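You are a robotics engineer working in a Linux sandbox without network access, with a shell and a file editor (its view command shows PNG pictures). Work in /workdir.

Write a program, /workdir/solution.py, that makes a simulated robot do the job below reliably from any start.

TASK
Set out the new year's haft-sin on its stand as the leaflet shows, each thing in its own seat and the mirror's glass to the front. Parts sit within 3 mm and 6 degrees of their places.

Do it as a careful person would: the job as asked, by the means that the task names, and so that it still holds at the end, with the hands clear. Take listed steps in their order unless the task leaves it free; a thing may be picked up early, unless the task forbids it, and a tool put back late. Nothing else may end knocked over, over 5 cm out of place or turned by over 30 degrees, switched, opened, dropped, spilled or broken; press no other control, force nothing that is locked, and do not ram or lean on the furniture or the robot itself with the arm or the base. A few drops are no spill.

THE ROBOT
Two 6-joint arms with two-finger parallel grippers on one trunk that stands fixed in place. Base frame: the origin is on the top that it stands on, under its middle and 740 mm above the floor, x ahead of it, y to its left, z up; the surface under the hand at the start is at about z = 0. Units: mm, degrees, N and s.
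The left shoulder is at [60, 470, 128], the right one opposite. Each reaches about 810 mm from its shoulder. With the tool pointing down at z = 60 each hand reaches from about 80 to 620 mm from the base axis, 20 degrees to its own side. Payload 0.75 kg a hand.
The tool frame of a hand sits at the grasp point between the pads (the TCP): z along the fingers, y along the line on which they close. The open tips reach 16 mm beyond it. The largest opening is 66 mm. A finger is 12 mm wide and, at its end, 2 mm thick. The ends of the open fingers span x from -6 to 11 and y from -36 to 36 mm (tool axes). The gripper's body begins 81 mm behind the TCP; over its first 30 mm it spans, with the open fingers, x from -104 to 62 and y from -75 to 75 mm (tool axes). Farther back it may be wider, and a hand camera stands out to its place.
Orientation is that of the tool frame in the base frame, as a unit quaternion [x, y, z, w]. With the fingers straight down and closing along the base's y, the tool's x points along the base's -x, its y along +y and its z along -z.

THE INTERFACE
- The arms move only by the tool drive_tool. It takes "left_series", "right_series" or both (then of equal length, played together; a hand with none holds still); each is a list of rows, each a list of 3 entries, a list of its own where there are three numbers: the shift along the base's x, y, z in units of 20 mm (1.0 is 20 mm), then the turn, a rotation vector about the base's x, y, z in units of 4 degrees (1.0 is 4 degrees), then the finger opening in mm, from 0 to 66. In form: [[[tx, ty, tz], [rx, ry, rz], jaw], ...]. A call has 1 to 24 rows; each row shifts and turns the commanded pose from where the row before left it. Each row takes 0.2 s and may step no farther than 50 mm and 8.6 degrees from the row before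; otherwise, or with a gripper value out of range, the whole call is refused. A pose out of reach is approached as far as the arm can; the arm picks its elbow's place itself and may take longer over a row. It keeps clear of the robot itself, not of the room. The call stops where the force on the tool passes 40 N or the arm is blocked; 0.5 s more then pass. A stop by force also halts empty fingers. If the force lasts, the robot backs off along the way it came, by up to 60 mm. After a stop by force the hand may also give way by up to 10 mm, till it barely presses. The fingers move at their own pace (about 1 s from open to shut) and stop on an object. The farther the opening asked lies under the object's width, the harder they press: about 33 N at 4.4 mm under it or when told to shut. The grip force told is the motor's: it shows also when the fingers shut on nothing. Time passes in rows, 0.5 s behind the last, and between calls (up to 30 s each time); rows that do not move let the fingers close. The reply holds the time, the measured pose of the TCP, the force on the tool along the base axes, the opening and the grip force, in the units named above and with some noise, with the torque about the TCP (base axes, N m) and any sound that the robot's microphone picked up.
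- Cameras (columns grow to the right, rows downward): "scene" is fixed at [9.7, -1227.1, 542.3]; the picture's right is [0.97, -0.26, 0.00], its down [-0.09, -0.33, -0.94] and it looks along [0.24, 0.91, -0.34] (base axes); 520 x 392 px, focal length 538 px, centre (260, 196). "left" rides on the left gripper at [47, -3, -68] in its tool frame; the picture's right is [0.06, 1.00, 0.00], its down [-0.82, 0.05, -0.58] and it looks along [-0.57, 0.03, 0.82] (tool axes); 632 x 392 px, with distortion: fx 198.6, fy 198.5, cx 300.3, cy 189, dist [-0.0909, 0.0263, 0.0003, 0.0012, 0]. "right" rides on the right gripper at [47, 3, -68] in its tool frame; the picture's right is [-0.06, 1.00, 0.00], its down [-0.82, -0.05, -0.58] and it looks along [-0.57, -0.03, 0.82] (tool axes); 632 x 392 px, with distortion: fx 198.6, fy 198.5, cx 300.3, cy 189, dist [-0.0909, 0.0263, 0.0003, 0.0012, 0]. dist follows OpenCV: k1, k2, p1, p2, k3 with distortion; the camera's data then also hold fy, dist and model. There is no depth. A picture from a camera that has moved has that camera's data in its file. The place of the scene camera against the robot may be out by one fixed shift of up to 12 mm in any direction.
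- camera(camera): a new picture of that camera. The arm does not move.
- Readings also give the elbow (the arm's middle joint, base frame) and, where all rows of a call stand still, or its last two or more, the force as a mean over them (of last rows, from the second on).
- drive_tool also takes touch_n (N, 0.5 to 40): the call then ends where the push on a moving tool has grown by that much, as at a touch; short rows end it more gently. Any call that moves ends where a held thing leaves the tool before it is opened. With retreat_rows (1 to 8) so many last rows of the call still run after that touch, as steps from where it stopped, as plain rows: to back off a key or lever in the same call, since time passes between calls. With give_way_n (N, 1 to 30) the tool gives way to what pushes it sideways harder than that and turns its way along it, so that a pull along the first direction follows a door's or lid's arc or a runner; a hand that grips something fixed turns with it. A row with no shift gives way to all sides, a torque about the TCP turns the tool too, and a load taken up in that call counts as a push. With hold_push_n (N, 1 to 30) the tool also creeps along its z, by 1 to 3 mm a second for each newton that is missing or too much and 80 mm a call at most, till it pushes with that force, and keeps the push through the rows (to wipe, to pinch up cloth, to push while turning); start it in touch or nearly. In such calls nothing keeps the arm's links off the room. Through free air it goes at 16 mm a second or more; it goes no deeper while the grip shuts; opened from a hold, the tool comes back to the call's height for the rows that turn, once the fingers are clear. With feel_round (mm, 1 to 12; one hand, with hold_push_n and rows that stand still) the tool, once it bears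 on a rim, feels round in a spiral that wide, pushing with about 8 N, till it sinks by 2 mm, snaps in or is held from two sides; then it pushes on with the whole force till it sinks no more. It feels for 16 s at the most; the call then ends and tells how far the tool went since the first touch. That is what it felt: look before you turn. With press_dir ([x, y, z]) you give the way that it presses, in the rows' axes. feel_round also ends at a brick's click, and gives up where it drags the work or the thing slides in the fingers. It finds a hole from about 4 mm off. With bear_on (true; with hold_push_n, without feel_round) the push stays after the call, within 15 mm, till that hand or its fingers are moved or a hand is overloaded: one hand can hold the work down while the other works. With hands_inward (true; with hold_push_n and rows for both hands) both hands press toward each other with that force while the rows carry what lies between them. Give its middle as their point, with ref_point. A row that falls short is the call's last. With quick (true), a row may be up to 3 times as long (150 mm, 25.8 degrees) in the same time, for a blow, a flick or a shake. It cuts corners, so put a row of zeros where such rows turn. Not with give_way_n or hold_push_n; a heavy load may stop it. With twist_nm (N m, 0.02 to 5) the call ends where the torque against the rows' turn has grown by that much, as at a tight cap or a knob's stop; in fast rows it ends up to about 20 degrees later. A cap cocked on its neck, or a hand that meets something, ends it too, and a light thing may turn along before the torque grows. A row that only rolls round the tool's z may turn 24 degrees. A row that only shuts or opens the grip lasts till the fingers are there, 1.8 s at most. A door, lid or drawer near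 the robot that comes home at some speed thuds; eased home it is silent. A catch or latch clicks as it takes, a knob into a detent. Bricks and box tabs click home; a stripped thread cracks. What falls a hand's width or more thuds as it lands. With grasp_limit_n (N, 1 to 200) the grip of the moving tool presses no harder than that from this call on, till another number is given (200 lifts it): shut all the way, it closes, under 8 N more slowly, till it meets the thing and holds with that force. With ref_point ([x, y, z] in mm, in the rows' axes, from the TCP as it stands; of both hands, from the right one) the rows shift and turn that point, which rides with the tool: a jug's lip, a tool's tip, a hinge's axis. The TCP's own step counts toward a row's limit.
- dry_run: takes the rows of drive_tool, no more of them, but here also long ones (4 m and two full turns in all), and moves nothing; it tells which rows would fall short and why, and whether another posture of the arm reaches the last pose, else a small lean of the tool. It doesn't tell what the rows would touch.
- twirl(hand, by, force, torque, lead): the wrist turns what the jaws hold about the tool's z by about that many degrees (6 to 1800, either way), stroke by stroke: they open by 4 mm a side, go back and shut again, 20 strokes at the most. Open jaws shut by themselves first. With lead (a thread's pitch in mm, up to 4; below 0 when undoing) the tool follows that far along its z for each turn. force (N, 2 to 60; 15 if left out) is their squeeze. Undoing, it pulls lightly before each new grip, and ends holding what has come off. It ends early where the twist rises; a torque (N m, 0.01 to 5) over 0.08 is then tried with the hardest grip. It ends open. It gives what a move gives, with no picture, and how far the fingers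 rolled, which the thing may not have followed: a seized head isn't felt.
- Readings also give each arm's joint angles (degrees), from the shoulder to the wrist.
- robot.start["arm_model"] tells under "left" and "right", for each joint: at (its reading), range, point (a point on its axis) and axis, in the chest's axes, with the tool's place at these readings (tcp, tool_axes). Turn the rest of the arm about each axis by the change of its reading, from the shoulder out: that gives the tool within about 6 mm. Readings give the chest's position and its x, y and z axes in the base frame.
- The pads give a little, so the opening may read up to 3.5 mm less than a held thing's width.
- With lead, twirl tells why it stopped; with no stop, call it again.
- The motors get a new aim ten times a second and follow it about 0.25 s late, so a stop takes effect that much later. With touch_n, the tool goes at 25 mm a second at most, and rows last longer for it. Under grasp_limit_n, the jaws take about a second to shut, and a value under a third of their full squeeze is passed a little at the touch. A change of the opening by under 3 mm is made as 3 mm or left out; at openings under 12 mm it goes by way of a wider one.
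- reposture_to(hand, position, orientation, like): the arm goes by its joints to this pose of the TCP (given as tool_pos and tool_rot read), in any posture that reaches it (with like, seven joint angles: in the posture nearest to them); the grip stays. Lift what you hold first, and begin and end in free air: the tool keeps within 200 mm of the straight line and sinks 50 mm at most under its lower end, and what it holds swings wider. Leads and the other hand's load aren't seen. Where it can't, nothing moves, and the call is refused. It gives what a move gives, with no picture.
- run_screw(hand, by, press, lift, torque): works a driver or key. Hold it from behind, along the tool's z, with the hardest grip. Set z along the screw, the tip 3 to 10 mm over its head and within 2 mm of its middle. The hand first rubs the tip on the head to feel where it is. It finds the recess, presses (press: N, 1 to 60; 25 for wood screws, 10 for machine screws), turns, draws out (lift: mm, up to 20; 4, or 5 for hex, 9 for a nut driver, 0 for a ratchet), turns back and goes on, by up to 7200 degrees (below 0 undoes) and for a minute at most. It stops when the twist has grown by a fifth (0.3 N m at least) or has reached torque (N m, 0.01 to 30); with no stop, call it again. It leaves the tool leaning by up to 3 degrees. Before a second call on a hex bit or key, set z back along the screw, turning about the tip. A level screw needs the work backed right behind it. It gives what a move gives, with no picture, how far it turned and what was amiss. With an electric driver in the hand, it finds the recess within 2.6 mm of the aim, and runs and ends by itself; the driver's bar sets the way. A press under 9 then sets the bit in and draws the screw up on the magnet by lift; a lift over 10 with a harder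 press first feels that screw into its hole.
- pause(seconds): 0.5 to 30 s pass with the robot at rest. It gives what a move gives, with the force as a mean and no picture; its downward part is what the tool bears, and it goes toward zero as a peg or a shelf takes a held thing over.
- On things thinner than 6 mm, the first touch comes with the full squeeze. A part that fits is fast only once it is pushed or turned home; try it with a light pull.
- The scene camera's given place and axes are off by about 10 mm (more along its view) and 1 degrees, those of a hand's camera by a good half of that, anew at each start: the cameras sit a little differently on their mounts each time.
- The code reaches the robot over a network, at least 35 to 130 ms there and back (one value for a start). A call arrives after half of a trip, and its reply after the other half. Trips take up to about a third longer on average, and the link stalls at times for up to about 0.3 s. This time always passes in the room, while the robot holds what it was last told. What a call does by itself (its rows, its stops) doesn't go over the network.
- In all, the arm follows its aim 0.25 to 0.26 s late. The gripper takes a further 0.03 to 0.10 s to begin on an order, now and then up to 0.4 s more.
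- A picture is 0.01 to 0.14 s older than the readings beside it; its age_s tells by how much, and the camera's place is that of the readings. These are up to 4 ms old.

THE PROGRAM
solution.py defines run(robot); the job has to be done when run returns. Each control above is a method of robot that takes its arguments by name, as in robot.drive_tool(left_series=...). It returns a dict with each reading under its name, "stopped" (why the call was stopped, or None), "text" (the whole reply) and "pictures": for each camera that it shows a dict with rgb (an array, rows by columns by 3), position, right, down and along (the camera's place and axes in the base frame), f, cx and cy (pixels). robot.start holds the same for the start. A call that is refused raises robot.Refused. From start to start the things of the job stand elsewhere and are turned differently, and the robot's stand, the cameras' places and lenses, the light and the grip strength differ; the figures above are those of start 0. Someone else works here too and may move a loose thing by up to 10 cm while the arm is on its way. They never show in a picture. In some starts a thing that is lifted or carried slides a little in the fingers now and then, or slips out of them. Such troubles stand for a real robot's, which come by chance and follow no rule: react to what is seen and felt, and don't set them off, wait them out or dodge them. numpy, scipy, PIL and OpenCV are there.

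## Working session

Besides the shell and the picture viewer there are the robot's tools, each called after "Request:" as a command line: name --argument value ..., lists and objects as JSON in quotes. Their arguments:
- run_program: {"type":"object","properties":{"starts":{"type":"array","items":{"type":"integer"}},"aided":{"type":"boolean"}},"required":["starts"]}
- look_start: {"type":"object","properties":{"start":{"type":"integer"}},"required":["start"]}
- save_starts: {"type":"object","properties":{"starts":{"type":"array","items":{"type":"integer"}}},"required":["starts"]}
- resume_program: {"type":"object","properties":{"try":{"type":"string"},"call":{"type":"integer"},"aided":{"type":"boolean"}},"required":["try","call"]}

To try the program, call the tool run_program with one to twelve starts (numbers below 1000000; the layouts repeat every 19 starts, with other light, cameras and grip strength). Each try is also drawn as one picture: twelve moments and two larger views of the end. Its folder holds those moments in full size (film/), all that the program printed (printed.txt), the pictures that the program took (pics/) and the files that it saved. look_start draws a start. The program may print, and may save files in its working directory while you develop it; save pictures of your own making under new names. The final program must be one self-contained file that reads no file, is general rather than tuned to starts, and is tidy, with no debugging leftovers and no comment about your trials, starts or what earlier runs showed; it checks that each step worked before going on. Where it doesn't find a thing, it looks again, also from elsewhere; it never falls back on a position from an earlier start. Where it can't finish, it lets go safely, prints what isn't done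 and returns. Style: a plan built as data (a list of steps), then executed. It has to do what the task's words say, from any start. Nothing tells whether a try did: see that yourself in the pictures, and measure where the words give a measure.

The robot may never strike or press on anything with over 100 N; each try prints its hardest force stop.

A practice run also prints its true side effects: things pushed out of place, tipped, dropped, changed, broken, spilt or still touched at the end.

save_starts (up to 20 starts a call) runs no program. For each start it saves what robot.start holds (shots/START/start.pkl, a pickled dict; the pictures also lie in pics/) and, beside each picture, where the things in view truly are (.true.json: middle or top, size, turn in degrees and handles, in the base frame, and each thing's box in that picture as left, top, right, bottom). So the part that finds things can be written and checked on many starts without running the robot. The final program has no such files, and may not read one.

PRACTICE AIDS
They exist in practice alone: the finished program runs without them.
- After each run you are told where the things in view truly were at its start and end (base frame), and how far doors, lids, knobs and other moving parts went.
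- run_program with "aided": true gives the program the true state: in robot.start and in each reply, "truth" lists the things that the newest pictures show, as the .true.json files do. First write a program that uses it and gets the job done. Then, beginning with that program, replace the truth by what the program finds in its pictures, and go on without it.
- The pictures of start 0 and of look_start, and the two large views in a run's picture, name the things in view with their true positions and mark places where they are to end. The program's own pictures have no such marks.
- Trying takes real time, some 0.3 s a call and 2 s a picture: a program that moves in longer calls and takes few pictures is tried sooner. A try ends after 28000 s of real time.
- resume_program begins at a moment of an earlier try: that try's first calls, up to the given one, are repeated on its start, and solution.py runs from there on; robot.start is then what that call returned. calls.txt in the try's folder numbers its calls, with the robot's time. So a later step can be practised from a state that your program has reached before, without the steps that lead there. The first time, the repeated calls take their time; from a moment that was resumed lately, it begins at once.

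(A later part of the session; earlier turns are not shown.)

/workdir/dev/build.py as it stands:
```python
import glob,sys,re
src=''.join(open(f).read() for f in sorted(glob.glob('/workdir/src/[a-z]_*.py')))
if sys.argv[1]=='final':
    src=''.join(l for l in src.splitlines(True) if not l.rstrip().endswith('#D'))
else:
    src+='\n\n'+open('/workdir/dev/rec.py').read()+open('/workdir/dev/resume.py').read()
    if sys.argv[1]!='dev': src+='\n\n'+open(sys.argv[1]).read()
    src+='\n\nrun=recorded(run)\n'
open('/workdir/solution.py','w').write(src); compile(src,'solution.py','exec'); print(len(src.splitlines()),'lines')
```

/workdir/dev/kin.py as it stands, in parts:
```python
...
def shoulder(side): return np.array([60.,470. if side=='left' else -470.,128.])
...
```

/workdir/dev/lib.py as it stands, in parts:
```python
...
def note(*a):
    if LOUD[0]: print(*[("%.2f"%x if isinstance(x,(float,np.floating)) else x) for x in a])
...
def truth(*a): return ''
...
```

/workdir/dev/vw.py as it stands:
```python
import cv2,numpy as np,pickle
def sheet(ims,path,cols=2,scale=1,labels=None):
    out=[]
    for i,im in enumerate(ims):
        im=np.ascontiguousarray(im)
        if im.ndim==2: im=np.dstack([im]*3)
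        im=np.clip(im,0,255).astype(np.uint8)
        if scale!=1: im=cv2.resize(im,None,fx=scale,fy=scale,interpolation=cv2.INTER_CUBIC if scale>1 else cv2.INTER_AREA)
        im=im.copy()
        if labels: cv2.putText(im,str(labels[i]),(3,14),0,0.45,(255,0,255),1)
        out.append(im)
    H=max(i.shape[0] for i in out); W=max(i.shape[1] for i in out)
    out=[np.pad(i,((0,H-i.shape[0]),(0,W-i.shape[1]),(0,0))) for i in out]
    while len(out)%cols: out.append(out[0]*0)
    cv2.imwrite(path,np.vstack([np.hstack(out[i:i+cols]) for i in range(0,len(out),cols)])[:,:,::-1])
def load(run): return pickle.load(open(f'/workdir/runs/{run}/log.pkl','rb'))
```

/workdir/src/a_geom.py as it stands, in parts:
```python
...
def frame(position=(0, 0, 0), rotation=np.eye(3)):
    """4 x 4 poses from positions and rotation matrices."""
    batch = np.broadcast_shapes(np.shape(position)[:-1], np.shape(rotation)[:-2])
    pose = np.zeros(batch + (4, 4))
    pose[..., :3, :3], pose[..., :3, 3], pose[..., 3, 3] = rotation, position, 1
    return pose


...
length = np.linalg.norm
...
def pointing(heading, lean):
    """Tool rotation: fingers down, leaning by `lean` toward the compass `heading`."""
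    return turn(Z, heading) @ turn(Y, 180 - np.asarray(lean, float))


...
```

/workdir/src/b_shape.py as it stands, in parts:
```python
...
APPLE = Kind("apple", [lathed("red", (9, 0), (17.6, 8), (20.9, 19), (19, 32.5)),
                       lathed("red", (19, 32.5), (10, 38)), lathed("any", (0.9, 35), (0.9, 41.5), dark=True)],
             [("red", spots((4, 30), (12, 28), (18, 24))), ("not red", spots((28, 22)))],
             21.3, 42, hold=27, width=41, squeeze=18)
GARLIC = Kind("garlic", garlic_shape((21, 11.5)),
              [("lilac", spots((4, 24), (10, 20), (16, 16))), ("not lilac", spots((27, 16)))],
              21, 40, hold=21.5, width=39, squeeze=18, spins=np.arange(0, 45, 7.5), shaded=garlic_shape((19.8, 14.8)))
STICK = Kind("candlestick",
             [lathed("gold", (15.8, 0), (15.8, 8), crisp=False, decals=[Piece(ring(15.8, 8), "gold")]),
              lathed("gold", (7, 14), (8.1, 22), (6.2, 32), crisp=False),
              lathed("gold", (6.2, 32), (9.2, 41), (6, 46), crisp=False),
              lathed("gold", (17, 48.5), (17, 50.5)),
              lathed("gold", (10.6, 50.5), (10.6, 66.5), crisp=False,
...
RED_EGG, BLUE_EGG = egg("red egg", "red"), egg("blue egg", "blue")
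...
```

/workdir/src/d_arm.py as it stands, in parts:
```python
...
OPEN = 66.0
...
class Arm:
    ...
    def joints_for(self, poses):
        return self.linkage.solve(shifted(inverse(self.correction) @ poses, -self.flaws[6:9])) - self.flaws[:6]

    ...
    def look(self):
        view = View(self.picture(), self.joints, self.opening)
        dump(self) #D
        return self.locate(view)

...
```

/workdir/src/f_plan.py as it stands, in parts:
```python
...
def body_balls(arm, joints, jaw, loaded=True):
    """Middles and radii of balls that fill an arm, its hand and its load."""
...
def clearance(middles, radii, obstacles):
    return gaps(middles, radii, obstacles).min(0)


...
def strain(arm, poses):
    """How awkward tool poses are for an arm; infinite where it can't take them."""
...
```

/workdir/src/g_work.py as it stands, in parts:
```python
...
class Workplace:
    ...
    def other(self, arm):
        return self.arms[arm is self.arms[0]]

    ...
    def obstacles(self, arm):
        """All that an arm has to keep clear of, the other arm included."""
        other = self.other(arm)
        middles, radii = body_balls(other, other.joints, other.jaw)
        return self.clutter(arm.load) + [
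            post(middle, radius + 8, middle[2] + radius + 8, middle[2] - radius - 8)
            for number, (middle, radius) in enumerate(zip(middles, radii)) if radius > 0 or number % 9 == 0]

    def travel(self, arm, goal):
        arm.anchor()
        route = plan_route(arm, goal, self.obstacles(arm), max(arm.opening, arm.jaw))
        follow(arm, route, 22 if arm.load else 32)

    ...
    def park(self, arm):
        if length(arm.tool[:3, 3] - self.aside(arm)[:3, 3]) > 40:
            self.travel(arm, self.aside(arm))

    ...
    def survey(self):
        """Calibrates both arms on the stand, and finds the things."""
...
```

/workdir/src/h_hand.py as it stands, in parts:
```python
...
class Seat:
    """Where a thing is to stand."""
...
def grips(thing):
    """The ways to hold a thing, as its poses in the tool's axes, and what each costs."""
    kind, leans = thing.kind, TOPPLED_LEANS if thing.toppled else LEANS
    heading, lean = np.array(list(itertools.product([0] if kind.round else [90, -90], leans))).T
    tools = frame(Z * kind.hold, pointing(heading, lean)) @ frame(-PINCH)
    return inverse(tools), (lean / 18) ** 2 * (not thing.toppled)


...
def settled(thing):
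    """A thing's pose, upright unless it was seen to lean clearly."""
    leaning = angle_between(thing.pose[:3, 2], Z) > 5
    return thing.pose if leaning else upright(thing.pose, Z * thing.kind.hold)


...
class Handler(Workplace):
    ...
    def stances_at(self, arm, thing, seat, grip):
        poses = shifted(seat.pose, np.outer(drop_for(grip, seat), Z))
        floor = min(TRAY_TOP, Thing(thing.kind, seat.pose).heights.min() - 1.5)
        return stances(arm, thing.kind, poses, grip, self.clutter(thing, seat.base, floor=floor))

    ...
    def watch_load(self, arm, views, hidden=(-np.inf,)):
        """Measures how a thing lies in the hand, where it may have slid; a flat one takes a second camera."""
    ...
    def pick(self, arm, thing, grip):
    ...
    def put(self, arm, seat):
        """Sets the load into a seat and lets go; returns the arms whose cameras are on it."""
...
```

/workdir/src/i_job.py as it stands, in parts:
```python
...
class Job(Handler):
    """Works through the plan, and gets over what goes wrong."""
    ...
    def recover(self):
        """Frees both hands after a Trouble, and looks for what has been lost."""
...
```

View /workdir/runs/024_start1/film.png

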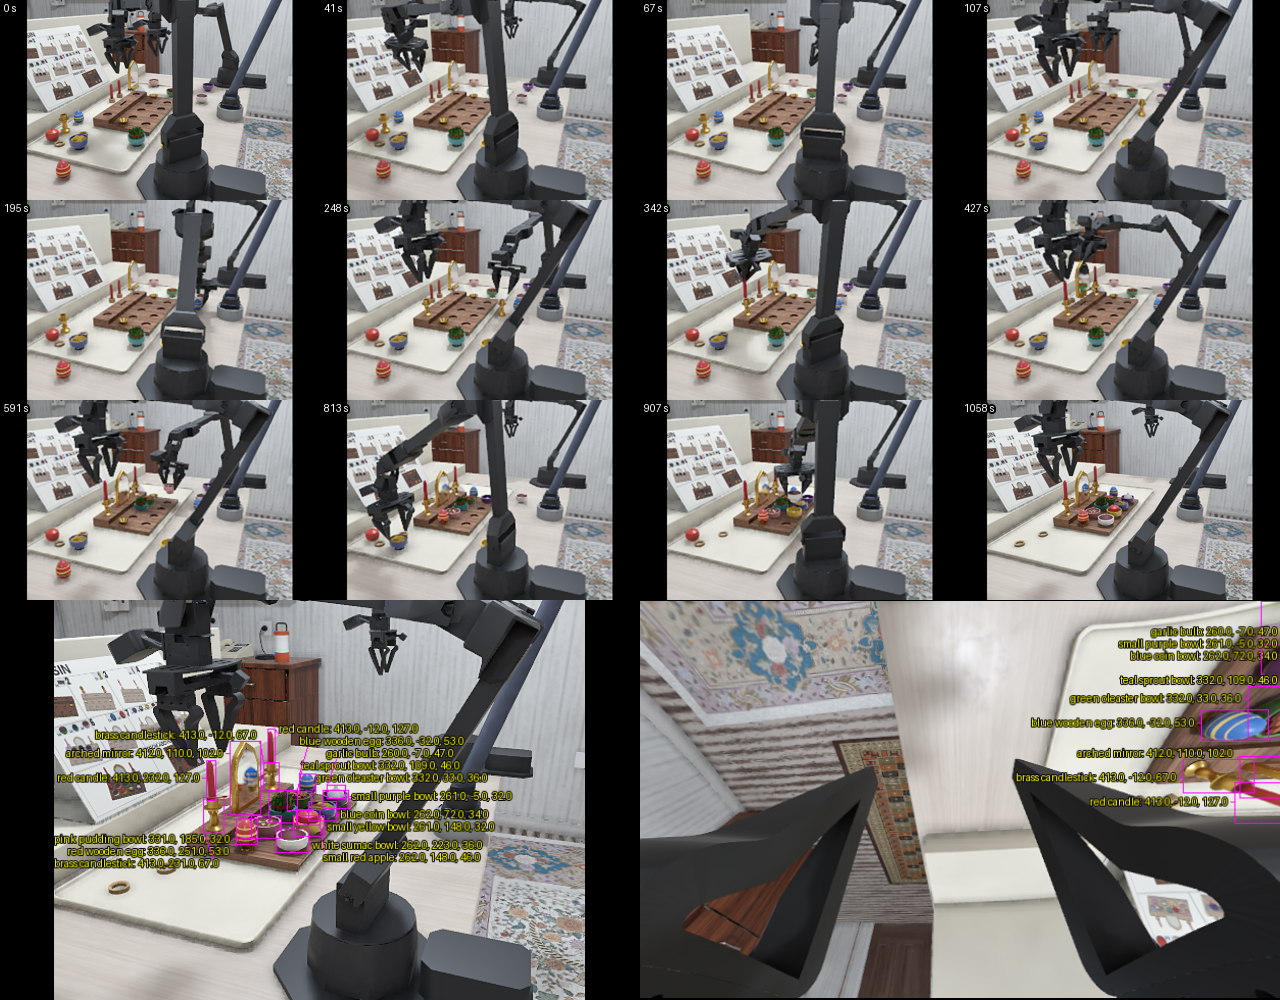

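```bash
cd /workdir; for s in 1 10 6 8; do awk '/STEP garlic/{p=1} /STEP review/{if(p)exit} p' runs/024_start$s/dbg.txt | grep -E "STEP|watch|shut|load|base|aim|check|down|TROUBLE" | cut -c1-170; echo; done
```

```text
524/929 STEP garlic True
528/942   watch garlic 0.89 55 0.73 [-1.13  0.86  1.77 -0.02 -0.01 -2.91] [ 437.5  -114.      4.82] T 435,-112,6 t0
530/944   watch garlic 0.83 60 0.67 [-0.2  -0.16  1.12 -0.    0.   -0.67] [ 437.31 -114.16    5.94] T 435,-112,6 t0
532/948   shut 38.90 16.20
534/951   load 0.73 52 18/28 [-2.96 -0.06  1.79 -0.07 -4.3  -0.48] [ 0.66 -0.06 11.47] T 434,-112,44 t0
537/959   load 0.87 61 46/45 [ 0.17  0.   -0.3  -0.04 -0.02  0.04] [ 0.82 -0.05 11.18] T 258,-7,74 t4
537/959   base 0.97 141 [ 0.42 -0.08 -0.17  0.01 -0.01  0.08]
537/959   aim [3.74 5.05] up 40.15 tilt 0.24 drop 6.30
542/965   load 0.94 66 52/52 [ 0.07  0.05 -0.11  0.03  0.03  0.01] [ 0.9  -0.   11.06] T 261,-7,42 t3
542/965   base 0.94 157 [ 0.46 -0.04 -0.13  0.04 -0.    0.03]
542/965   aim [-0.47  0.3 ] up 7.97 tilt 1.19 drop 6.42
544/968   load 1.00 41 32/34 [-0.16 -0.09  0.28 -0.02  0.14 -0.02] [ 0.74 -0.09 11.34] T 261,-7,35 t3
544/968   base 0.95 187 [ 0.36 -0.1  -0.37  0.01  0.03  0.15]
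544/968   down 1.00 seen [ 1.28 -0.05  0.67] tilt 0.61
548/974   check 0.92 55 40/34 [-0.58 -2.05 -0.65 -0.12  0.05  0.55] [-0.47 -1.31 -2.44 -3.6  -1.78 40.58] T 260,-7,26 t1
548/974 STEP apple True
552/987   watch apple 0.77 86 0.91 [-0.78  0.18  1.73 -0.11  0.53 -0.15] [514.27 406.9    7.27] T 508,410,6 t0
554/988   watch apple 0.86 104 0.89 [-0.02 -0.04  0.1  -0.03  0.01 -0.73] [514.25 406.84   7.37] T 508,410,6 t0
556/993   shut 39.70 15.10
558/996   load 0.85 106 69/68 [ 0.17 -0.3  -0.35  0.15  0.11 -0.04] [ 3.01 -0.3  10.87] T 507,409,44 t0
562/1008   load 0.72 88 65/66 [ 0.18  0.16 -0.59 -0.19 -0.1   0.05] [ 3.19 -0.14 10.28] T 263,148,72 t0
562/1008   base 0.82 134 [ 0.16 -1.12  0.01 -0.01 -0.01  0.02]
562/1008   aim [ 3.49 -8.22] up 44.17 tilt 0.31 drop 2.08
565/1012   load 0.78 96 66/65 [ 0.12 -0.16 -0.23  0.22  0.15 -0.01] [ 3.31 -0.31 10.06] T 262,146,36 t1
565/1012   base 0.82 164 [ 0.07  0.   -0.07  0.05  0.05  0.01]
565/1012   aim [ 0.31 -0.48] up 9.52 tilt 1.19 drop 2.31
567/1015   load 0.79 95 63/63 [-0.13  0.08  0.37 -0.17 -0.23 -0.  ] [ 3.17 -0.22 10.43] T 262,148,28 t0
567/1015   base 0.85 159 [ 0.03 -0.02 -0.01  0.06  0.07 -0.15]
567/1015   down 0.28 seen [ 0.04  0.68 -0.04] tilt 0.07
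571/1020   check 0.80 88 55/66 [ 0.52 -0.25  0.79  0.29  0.2   0.27] [-0.11  0.19  2.34  2.03  2.22  0.2 ] T 262,148,27 t0

502/911 STEP garlic True
506/924   watch garlic 0.89 67 0.85 [-1.05  0.17  2.53  0.   -0.02 -0.37] [ 445.39 -113.15    5.59] T 446,-113,6 t0
508/926   watch garlic 0.83 69 0.84 [ 0.    0.08  0.78  0.01 -0.    0.51] [ 445.39 -113.07    6.36] T 446,-113,6 t0
510/931   shut 38.20 15.50
512/933   load 0.66 55 28/37 [-3.44  0.43  1.79  1.79 -4.64 -0.16] [-0.96  0.43 11.74] T 447,-113,43 t1
515/942   load 0.91 74 44/43 [ 0.14 -0.15 -0.15 -0.06  0.07  0.05] [-0.82  0.28 11.59] T 261,-7,73 t4
515/942   base 0.95 151 [ 0.4  -0.23 -0.27  0.02 -0.04  0.02]
515/942   aim [1.88 6.49] up 40.33 tilt 0.10 drop 5.83
522/951   load 0.95 76 52/52 [ 0.01 -0.   -0.    0.04 -0.06  0.  ] [-0.81  0.27 11.59] T 261,-5,43 t4
522/951   base 0.97 185 [ 0.4  -0.18 -0.29  0.05 -0.05  0.11]
522/951   aim [-0.4   0.01] up 9.87 tilt 0.78 drop 5.82
524/953   load 0.96 54 40/41 [ 0.02  0.02  0.03  0.02  0.11 -0.09] [-0.79  0.3  11.62] T 261,-5,33 t4
524/953   base 0.98 239 [ 0.36 -0.16 -0.54  0.03 -0.    0.13]
524/953   down 0.09 seen [1.02 0.73 0.26] tilt 0.27
528/959   check 0.95 63 43/29 [-1.09 -1.4  -0.58 -0.07  0.08 -0.19] [ 0.97  0.16 -4.54 -0.38  6.55  6.18] T 260,-5,26 t2
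528/959 STEP apple True
533/974   watch apple 0.91 86 0.92 [0.28 0.25 0.78 0.12 0.07 0.2 ] [ 84.43 293.84   1.47] T 86,296,0 t0
535/976   watch apple 0.87 91 0.91 [ 0.23  0.21 -0.38 -0.05 -0.02  0.13] [ 84.67 294.03   1.09] T 86,296,0 t0
537/980   shut 41.10 15.70
539/983   load 0.91 96 75/76 [-0.59  0.24  0.15 -0.19  0.23 -0.01] [ 1.74  0.24 10.96] T 86,295,39 t0
541/988   load 0.78 81 61/62 [ 0.04 -0.05 -0.26  0.1  -0.06  0.02] [ 1.78  0.19 10.7 ] T 264,151,70 t0
541/988   base 0.82 105 [ 0.11 -0.12 -0.01 -0.03 -0.01 -0.05]
541/988   aim [  3.24 -10.11] up 42.97 tilt 0.12 drop 1.20
545/993   load 0.78 80 56/57 [ 0.13 -0.1  -0.28 -0.01  0.04 -0.02] [ 1.91  0.1  10.42] T 263,147,34 t1
545/993   base 0.88 136 [ 0.06 -1.    0.03 -0.01  0.01  0.  ]
545/993   aim [0.34 0.29] up 8.20 tilt 1.15 drop 1.48
547/995   load 0.81 83 58/59 [-0.09  0.06  0.12  0.17 -0.02  0.03] [ 1.82  0.15 10.54] T 263,147,27 t0
547/995   base 0.92 141 [ 0.02 -0.43  0.06  0.01  0.   -0.08]
547/995   down 0.00 seen [-0.32 -1.57  0.02] tilt 0.28
551/1000   check 0.81 76 52/60 [ 1.15 -1.51  0.91  0.35  0.09  0.14] [ 0.81 -0.73  2.66  2.87  0.75 -0.08] T 264,147,27 t0

467/824 STEP garlic True
470/835   watch garlic 0.89 54 0.85 [ 0.54  1.04 -0.78 -0.01  0.05  1.38] [ 411.04 -250.22    5.57] T 412,-250,6 t0
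472/837   watch garlic 0.84 58 0.81 [ 0.04 -0.18 -0.15 -0.01 -0.01 -1.76] [ 411.08 -250.4     5.42] T 412,-250,6 t0
474/841   shut 38.50 16.30
476/844   load 0.85 56 19/20 [-1.89 -0.16  0.6   0.01 -0.09 -0.05] [ 0.35 -0.16 11.29] T 411,-250,43 t0
479/852   load 0.86 57 36/35 [ 0.22  0.03 -0.26 -0.05 -0.2   0.08] [ 0.57 -0.13 11.03] T 261,-57,75 t1
479/852   base 0.94 138 [ 0.12 -0.24 -0.19  0.02 -0.02 -0.01]
479/852   aim [1.64 6.11] up 40.25 tilt 0.34 drop 6.38
482/856   load 0.85 56 36/38 [ 0.14  0.02 -0.39  0.01  0.03  0.04] [ 0.72 -0.11 10.64] T 261,-56,44 t1
482/856   base 0.90 144 [ 0.01 -0.21 -0.23  0.06 -0.04  0.05]
482/856   aim [0.38 0.3 ] up 9.03 tilt 1.06 drop 6.78
484/859   load 0.85 34 25/25 [ 0.05  0.    0.03  0.03 -0.03 -0.05] [ 0.77 -0.1  10.67] T 259,-57,35 t1
484/859   base 0.96 194 [-0.01 -0.19 -0.45 -0.01  0.02 -0.05]
484/859   down -0.28 seen [-1.22  0.26  0.08] tilt 0.67
488/864   check 0.98 56 45/45 [-1.59 -1.55 -0.47 -0.07  0.09 -0.14] [-1.55 -1.48 -0.83 -0.06  0.18 -0.47] T 260,-56,25 t3
488/864 STEP apple True
493/879   watch apple 0.89 86 0.90 [-0.35  0.49  0.32  0.17  0.23 -0.21] [ 96.84 118.89   3.38] T 98,119,0 t0
495/881   watch apple 0.88 92 0.89 [ 0.21 -0.02 -0.11  0.   -0.02  0.58] [ 97.06 118.87   3.28] T 98,119,0 t0
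498/886   shut 39.90 15.30
500/889   load 0.94 103 77/79 [ 0.41  0.26 -0.16  0.17  0.22  0.02] [ 4.94  0.26 12.38] T 99,121,36 t0
502/894   load 0.79 86 64/64 [-0.13  0.01  0.12 -0.13 -0.27  0.  ] [ 4.81  0.27 12.49] T 261,98,69 t0
502/894   base 0.86 118 [ 0.11  0.04  0.   -0.04 -0.01  0.04]
502/894   aim [ 3.96 -7.87] up 43.66 tilt 0.64 drop 0.00
507/900   load 0.83 90 61/62 [ 0.32 -0.14 -0.62  0.14  0.28 -0.01] [ 5.13  0.13 11.88] T 262,95,34 t2
507/900   base 0.92 162 [ 0.13 -0.45  0.08 -0.01 -0.01  0.03]
507/900   aim [1.03 0.34] up 9.63 tilt 0.87 drop 0.05
512/905   load 0.78 86 58/62 [ 0.16 -0.04 -0.2   0.01  0.06  0.  ] [ 5.29  0.09 11.67] T 263,96,34 t2
512/905   base 0.93 164 [ 0.12 -0.37  0.07 -0.   -0.   -0.06]
512/905   aim [ 0.59 -0.53] up 9.85 tilt 0.74 drop 0.25
515/909   load 0.84 92 60/58 [-0.36  0.28  0.61 -0.21 -0.26 -0.01] [ 4.93  0.38 12.28] T 262,97,26 t1
515/909   base 0.91 157 [ 0.09 -0.35  0.05  0.   -0.01 -0.01]
515/909   down 1.34 seen [-0.01 -0.31  0.64] tilt 0.18
519/914   check 0.77 72 51/59 [-0.01 -0.32  0.74  0.27  0.13 -0.15] [-0.43  0.41  2.5   2.02  1.14  0.14] T 262,97,27 t0

528/970 STEP garlic True
531/980   watch garlic 0.94 66 0.79 [ 0.09  0.79 -0.27  0.03  0.09  0.42] [ 430.74 -209.49    5.37] T 426,-216,6 t0
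533/982   watch garlic 0.96 73 0.73 [ 0.22 -0.37  0.19  0.   -0.01  0.3 ] [ 430.96 -209.86    5.56] T 426,-216,6 t0
535/987   shut 38.30 16.40
537/990   load 0.88 68 22/21 [-1.85 -0.09  0.68  0.08  0.23 -0.02] [ 0.7  -0.09 10.99] T 426,-217,43 t1
540/998   load 0.94 72 51/49 [ 0.25  0.04 -0.45 -0.05 -0.13  0.07] [ 0.95 -0.05 10.53] T 260,-105,73 t0
540/998   base 0.93 145 [ 0.15 -0.14 -0.18  0.02 -0.02 -0.03]
540/998   aim [3.86 4.58] up 38.15 tilt 0.14 drop 6.87
543/1002   load 0.92 72 46/47 [ 0.04 -0.02 -0.02  0.05 -0.03 -0.02] [ 0.99 -0.07 10.51] T 261,-105,43 t1
543/1002   base 0.93 174 [-0.13 -0.25 -0.31  0.06 -0.03  0.05]
543/1002   aim [-0.44  0.15] up 8.19 tilt 1.43 drop 6.89
545/1005   load 0.95 54 37/33 [-0.03  0.    0.19 -0.04  0.14 -0.01] [ 0.96 -0.07 10.7 ] T 261,-106,36 t0
545/1005   base 0.94 240 [-0.09 -0.32 -0.54  0.   -0.03  0.1 ]
545/1005   down 0.66 seen [ 0.89 -0.18  1.02] tilt 0.48
549/1011   check 0.98 63 50/50 [-0.38 -0.94 -0.52 -0.05  0.02 -0.74] [-0.32 -0.89 -1.08  0.57 -0.38 -0.86] T 261,-105,27 t0
549/1011 STEP apple True
553/1024   watch apple 0.90 91 0.92 [ 0.04  0.02  1.87  0.09 -0.1   0.23] [167.49 150.74   3.03] T 168,148,0 t0
555/1026   watch apple 0.95 106 0.92 [-0.4   0.28 -0.03  0.   -0.    0.25] [167.09 151.03   3.  ] T 168,148,0 t0
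557/1030   shut 39.70 16.70
559/1033   load 0.92 103 79/80 [ 0.23 -0.28 -0.09  0.24  0.25 -0.02] [ 3.62 -0.28 11.31] T 168,149,38 t0
561/1038   load 0.85 97 71/70 [ 0.11  0.13 -0.29 -0.14  0.05  0.04] [ 3.73 -0.16 11.03] T 262,48,69 t1
561/1038   base 0.84 122 [-0.05 -1.6  -0.   -0.03 -0.01  0.08]
561/1038   aim [ 2.26 -6.88] up 43.22 tilt 0.67 drop 0.89
567/1046   load 0.81 92 63/64 [ 0.03 -0.15 -0.14  0.12  0.01 -0.02] [ 3.75 -0.31 10.89] T 261,47,35 t2
567/1046   base 0.87 155 [-0.21 -0.42  0.05  0.01  0.03  0.01]
567/1046   aim [ 0.54 -0.17] up 9.41 tilt 1.50 drop 1.03
569/1048   load 0.76 86 53/51 [-0.1   0.16  0.26 -0.22 -0.1   0.  ] [ 3.65 -0.15 11.14] T 261,49,26 t1
569/1048   base 0.88 153 [-0.17 -0.3   0.06  0.02  0.02  0.08]
569/1048   down 0.13 seen [-0.34  0.28  0.04] tilt 0.45
573/1053   check 0.73 74 47/58 [-0.64 -1.1   0.76  0.38  0.2  -0.02] [-0.94 -0.44  2.88  1.96  0.94  0.34] T 261,49,27 t0
```

```bash
cd /workdir; python - <<'E'
import json,glob
S={}
for f in glob.glob('shots/*/pics/*.true.json'):
    for t in json.load(open(f))['things']: S.setdefault(t['name'],t)
for k,t in S.items(): print({a:b for a,b in t.items() if a not in('box',)})
E
cat dev/side.py | head -30; cat dev/x_fine.py | head -40
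```

```text
{'name': 'white sumac bowl', 'centre': [67.0, -180.0, 21.0], 'size': [57.0, 57.0, 41.0], 'yaw': -114.0, 'tilt': 0, 'foot_top_z': [0.0, 41.0]}
{'name': 'small yellow bowl', 'centre': [282.0, 361.0, 23.0], 'size': [57.0, 54.0, 34.0], 'yaw': -80.0, 'tilt': 0, 'foot_top_z': [6.0, 40.0]}
{'name': 'blue coin bowl', 'centre': [505.0, 88.0, 25.0], 'size': [57.0, 57.0, 37.0], 'yaw': 179.0, 'tilt': 0, 'foot_top_z': [6.0, 43.0]}
{'name': 'small purple bowl', 'centre': [142.0, -72.0, 17.0], 'size': [57.0, 54.0, 34.0], 'yaw': -89.0, 'tilt': 0, 'foot_top_z': [0.0, 34.0]}
{'name': 'pink pudding bowl', 'centre': [432.0, -429.0, 17.0], 'size': [57.0, 57.0, 34.0], 'yaw': -85.0, 'tilt': 0, 'foot_top_z': [0.0, 34.0]}
{'name': 'teal sprout bowl', 'centre': [152.0, 349.0, 31.0], 'size': [57.0, 57.0, 62.0], 'yaw': 76.0, 'tilt': 0, 'foot_top_z': [0.0, 62.0]}
{'name': 'green oleaster bowl', 'centre': [355.0, -215.0, 27.0], 'size': [57.0, 57.0, 42.0], 'yaw': -90.0, 'tilt': 0, 'foot_top_z': [6.0, 48.0]}
{'name': 'small red apple', 'centre': [396.0, 357.0, 26.0], 'size': [43.0, 43.0, 39.0], 'yaw': 6.0, 'tilt': 0, 'foot_top_z': [6.0, 45.0]}
{'name': 'garlic bulb', 'centre': [448.0, -249.0, 26.0], 'size': [41.0, 41.0, 40.0], 'yaw': 76.0, 'tilt': 0, 'foot_top_z': [6.0, 46.0]}
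{'name': 'red wooden egg', 'centre': [470.0, 325.0, 33.0], 'size': [38.0, 38.0, 48.0], 'yaw': -90.0, 'tilt': 0, 'foot_top_z': [9.0, 57.0]}
{'name': 'blue wooden egg', 'centre': [440.0, 245.0, 33.0], 'size': [38.0, 38.0, 48.0], 'yaw': -90.0, 'tilt': 0, 'foot_top_z': [9.0, 57.0]}
{'name': 'arched mirror', 'centre': [505.0, -275.0, 81.0], 'size': [100.0, 12.0, 150.0], 'yaw': -90.0, 'tilt': 0, 'foot_top_z': [6.0, 156.0]}
{'name': 'brass candlestick', 'centre': [523.0, 312.0, 40.0], 'size': [34.0, 34.0, 67.0], 'yaw': -7.0, 'tilt': 0, 'foot_top_z': [6.0, 73.0]}
{'name': 'red candle', 'centre': [510.0, -65.0, 49.0], 'size': [13.0, 13.0, 86.0], 'yaw': -90.0, 'tilt': 0, 'foot_top_z': [6.0, 92.0]}
{'name': 'haft-sin stand', 'centre': [336.0, 10.0, 24.0], 'size': [336.0, 216.0, 35.0], 'yaw': -90.0, 'tilt': 0, 'foot_top_z': [6.0, 41.0]}
{'name': 'cream tray', 'centre': [380.0, 10.0, 12.0], 'size': [760.0, 350.0, 24.0], 'yaw': -90.0, 'tilt': 0, 'foot_top_z': [0.0, 24.0]}
from vw import *; from cam import *
def things(runs=('007_start8','007_start9','007_start5')):
    for run in runs:
        d=pickle.load(open(f'cal_{run}.pkl','rb'))
        for l in d['log']:
            if l['kind']=='pic' and l['tag'][0]=='thing': yield run,l
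def billboard(l,c0,half=45,res=.3):
    c=Cam(l['pic']); p,R=l['cam'][:2]; v=c0-p; dist=np.linalg.norm(v); v/=dist
    r=np.cross(v,Z); r/=np.linalg.norm(r); u=np.cross(r,v); a=np.arange(-half,half,res)
    uv=c.project(c0+a[None,:,None]*r-a[:,None,None]*u,p,R).astype(np.float32)
    return cv2.remap(c.rgb,uv[...,0],uv[...,1],cv2.INTER_CUBIC),np.degrees(np.arccos(-v[2])),dist
if __name__=='__main__':
    by={}
    for run,l in things():
        t=l['tag'][1]; im,ang,dist=billboard(l,np.array(t['centre']),45 if t['size'][2]<70 else 55 if t['size'][2]<100 else 90,.4 if t['size'][2]<70 else .49 if t['size'][2]<100 else .8)
        by.setdefault(t['name'],[]).append((ang,im,dist))
    ims=[];lab=[]
    for k,v in by.items():
        v.sort(key=lambda a:a[0])
        for i in (0,len(v)//2,-1): ims.append(v[i][1]); lab.append('%s %d %d'%(k[:14],v[i][0],v[i][2]))
    sheet(ims,'../v/a.png',6,labels=lab)
def run(robot):
    rng=np.random.default_rng(0)
    A=[Arm(robot,side) for side in ('left','right')]
    for a in A:
        T=frame((280,-a.linkage.sense*450,260),pointing(0,0)); a.read(robot.reposture_to(hand=a.side,position=list(T[:3,3]),orientation=[0,1,0,0])); a.command=T
    a=A[0]; T=frame((300,60,130),pointing(-50,15)); a.steer(np.linspace(a.joints,a.joints_for(T),16)[1:],still=5)
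    R=[]
    def mv(tag,d,rows=1,still=2,**kw):
        c=a.linkage.solve(a.command); q=a.joints.copy()
        a.send(a.linkage.forward(np.linspace(c,c+d,rows+1)[1:]) if rows else [],still=still,**kw); R.append((tag,c,q,c+d,a.joints.copy()))
    E=np.eye(6)
    for rows in (1,4,12):
        for k in range(10): mv(('sh',rows),E[1]*1.6*(-1)**k,rows)
    for k in range(10): mv(('sh0.2',1),E[1]*.2*(1 if k<5 else -1),1)
    for k in range(8): mv(('zero',0),E[1]*0,0,1)
    for sz in (.03,.1,.3):
        for k in range(16): mv(('wr',sz),(E[3]+E[4])*sz*(1 if k<8 else -1),1)
    for k in range(10): mv(('wr8',.8),(E[3]+E[4])*.8*(-1)**k,8)
    for k in range(8): mv(('touch',1),E[1]*1.6*(-1)**k,1,touch_n=20)
    pickle.dump(R,open('R.pkl','wb'))
```

```bash
cd /workdir; cat > dev/x_side.py <<'E'
def run(robot):
    J=Job(robot); J.survey()
    for kind in (GARLIC,APPLE,RED_EGG,STICK,GARLIC):
        th=min((t for t in J.things if t.kind is kind),key=lambda t:length(t.place-(300,0,0)))
        if getattr(th,'seen',0): kind.hold,kind.width=35.5,11
        th.seen=1
        grip,price=grips(th); take=np.array([J.stances_at(a,th,Seat(settled(th)),grip)[1]+price for a in J.arms]); side,n=np.unravel_index(take.argmin(),take.shape)
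        arm=J.arms[side]; o=J.other(arm); sg=np.sign(arm.linkage.shoulder[1]); note('STEP',kind.name,arm.side)
        try:
            if kind.hold==35.5:
                kind.width=12.; 
            J.pick(arm,th,grip[n])
            P=np.array([330,sg*10,215.])
            for hd in (-90*sg,-135*sg,-45*sg):
                tool=frame(P,pointing(hd,0)); J.travel(arm,tool); v=arm.look(); J.watch_load(arm,[v]); note('own',truth(kind,th.pose),th.place)
                c=th.middle
                if hd==-90*sg or 1:
                    best=None
                    for h,lean,d,dz in itertools.product(range(40,130,10),(55,65,75),(125,140,160),(0,)):
                        R=pointing(sg*h,lean); cam=c-pointing(sg*h,90)[:,2]*d; T=frame(cam-R@o.mount[:3,3],R)
                        cost=strain(o,T[None])[0]+d/10+abs(h-90)/5+abs(lean-70)/5
                        if np.isfinite(cost) and (best is None or cost<best[0]) and clearance(*body_balls(o,o.joints_for(T)[None],OPEN),J.obstacles(o))[0]>12: best=cost,T,(h,lean,d)
                    if best:
                        J.travel(o,best[1]); o.look(); note('side',best[2],truth(kind,th.pose),th.place)
                        J.park(o)
            J.put(arm,Seat(th.home))
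        except Trouble as e:
            note('TROUBLE',e); J.recover()
E
python dev/build.py dev/x_side.py
```

```text
2014 lines
```

Request:
run_program --starts '[8,4]' --aided true

```text
start 8: the program ran to its end; ended at 304 s after 165 calls; force stops 0; side effects: none; picture: runs/025_start8/film.png
truly, at the start (base frame, mm): white sumac bowl middle [445.0, -299.0, 27.0], turned -111.0 degrees; blue coin bowl middle [158.0, 331.0, 19.0], turned -73.0 degrees; small purple bowl middle [324.0, -388.0, 19.0], turned 147.0 degrees; pink pudding bowl middle [246.0, -211.0, 23.0], turned -26.0 degrees; teal sprout bowl middle [265.0, 235.0, 37.0], turned -90.0 degrees; green oleaster bowl middle [355.0, -215.0, 27.0], turned -90.0 degrees; small red apple middle [168.0, 148.0, 20.0], turned 72.0 degrees; garlic bulb middle [426.0, -216.0, 26.0], turned -135.0 degrees; red wooden egg middle [337.0, 223.0, 30.0], turned 132.0 degrees; blue wooden egg middle [301.0, 339.0, 30.0], turned 79.0 degrees; arched mirror middle [505.0, -275.0, 81.0], turned -90.0 degrees; brass candlestick middle [443.0, 463.0, 34.0], turned 179.0 degrees; red candle middle [510.0, -65.0, 49.0], turned -90.0 degrees; brass candlestick middle [512.0, 7.0, 40.0], turned -149.0 degrees; red candle middle [510.0, -135.0, 49.0], turned -90.0 degrees; haft-sin stand middle [336.0, 10.0, 24.0], turned -90.0 degrees
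truly, at the end (base frame, mm): white sumac bowl middle [445.0, -299.0, 27.0], turned -111.0 degrees; small yellow bowl middle [77.0, 124.0, 17.0], turned -62.0 degrees; small purple bowl middle [324.0, -388.0, 19.0], turned 147.0 degrees; pink pudding bowl middle [246.0, -211.0, 23.0], turned -26.0 degrees; teal sprout bowl middle [265.0, 235.0, 37.0], turned -90.0 degrees; green oleaster bowl middle [355.0, -215.0, 27.0], turned -90.0 degrees; garlic bulb middle [425.0, -216.0, 26.0], turned -135.0 degrees; red wooden egg middle [338.0, 223.0, 30.0], turned 132.0 degrees; blue wooden egg middle [301.0, 339.0, 30.0], turned 79.0 degrees; arched mirror middle [505.0, -275.0, 81.0], turned -90.0 degrees; brass candlestick middle [443.0, 463.0, 34.0], turned 179.0 degrees; red candle middle [510.0, -65.0, 49.0], turned -90.0 degrees; brass candlestick middle [514.0, 7.0, 40.0], turned -149.0 degrees; red candle middle [510.0, -135.0, 49.0], turned -90.0 degrees; cream tray middle [380.0, 10.0, 12.0], turned -90.0 degrees; haft-sin stand middle [336.0, 10.0, 24.0], turned -90.0 degrees

start 4: the program ran to its end; ended at 319 s after 176 calls; force stops 0; side effects: none; picture: runs/025_start4/film.png
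truly, at the start (base frame, mm): white sumac bowl middle [462.0, -371.0, 21.0], turned -69.0 degrees; small yellow bowl middle [306.0, 389.0, 23.0], turned -164.0 degrees; blue coin bowl middle [523.0, 402.0, 25.0], turned -101.0 degrees; small purple bowl middle [86.0, -225.0, 17.0], turned 131.0 degrees; pink pudding bowl middle [420.0, -203.0, 23.0], turned 107.0 degrees; teal sprout bowl middle [177.0, 111.0, 31.0], turned -91.0 degrees; green oleaster bowl middle [338.0, -150.0, 27.0], turned -178.0 degrees; small red apple middle [431.0, 411.0, 26.0], turned -133.0 degrees; garlic bulb middle [500.0, 52.0, 26.0], turned -97.0 degrees; red wooden egg middle [504.0, 277.0, 30.0], turned 127.0 degrees; blue wooden egg middle [440.0, 295.0, 33.0], turned -90.0 degrees; arched mirror middle [505.0, -225.0, 81.0], turned -90.0 degrees; brass candlestick middle [328.0, 319.0, 40.0], turned -100.0 degrees; red candle middle [510.0, -15.0, 49.0], turned -90.0 degrees; brass candlestick middle [494.0, 111.0, 40.0], turned -176.0 degrees; red candle middle [510.0, -85.0, 49.0], turned -90.0 degrees
truly, at the end (base frame, mm): white sumac bowl middle [462.0, -371.0, 21.0], turned -69.0 degrees; small yellow bowl middle [306.0, 389.0, 23.0], turned -164.0 degrees; blue coin bowl middle [523.0, 402.0, 25.0], turned -101.0 degrees; small purple bowl middle [86.0, -225.0, 17.0], turned 131.0 degrees; pink pudding bowl middle [420.0, -203.0, 23.0], turned 107.0 degrees; green oleaster bowl middle [338.0, -150.0, 27.0], turned -178.0 degrees; small red apple middle [433.0, 410.0, 26.0], turned -131.0 degrees; garlic bulb middle [497.0, 67.0, 26.0], turned -98.0 degrees; red wooden egg middle [506.0, 276.0, 30.0], turned 127.0 degrees; blue wooden egg middle [440.0, 295.0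, 33.0], turned -90.0 degrees; arched mirror middle [505.0, -225.0, 81.0], turned -90.0 degrees; brass candlestick middle [328.0, 319.0, 40.0], turned -100.0 degrees; red candle middle [510.0, -15.0, 49.0], turned -90.0 degrees; brass candlestick middle [495.0, 111.0, 40.0], turned -177.0 degrees; red candle middle [510.0, -85.0, 49.0], turned -90.0 degrees; cream tray middle [380.0, 60.0, 12.0], turned -90.0 degrees
```

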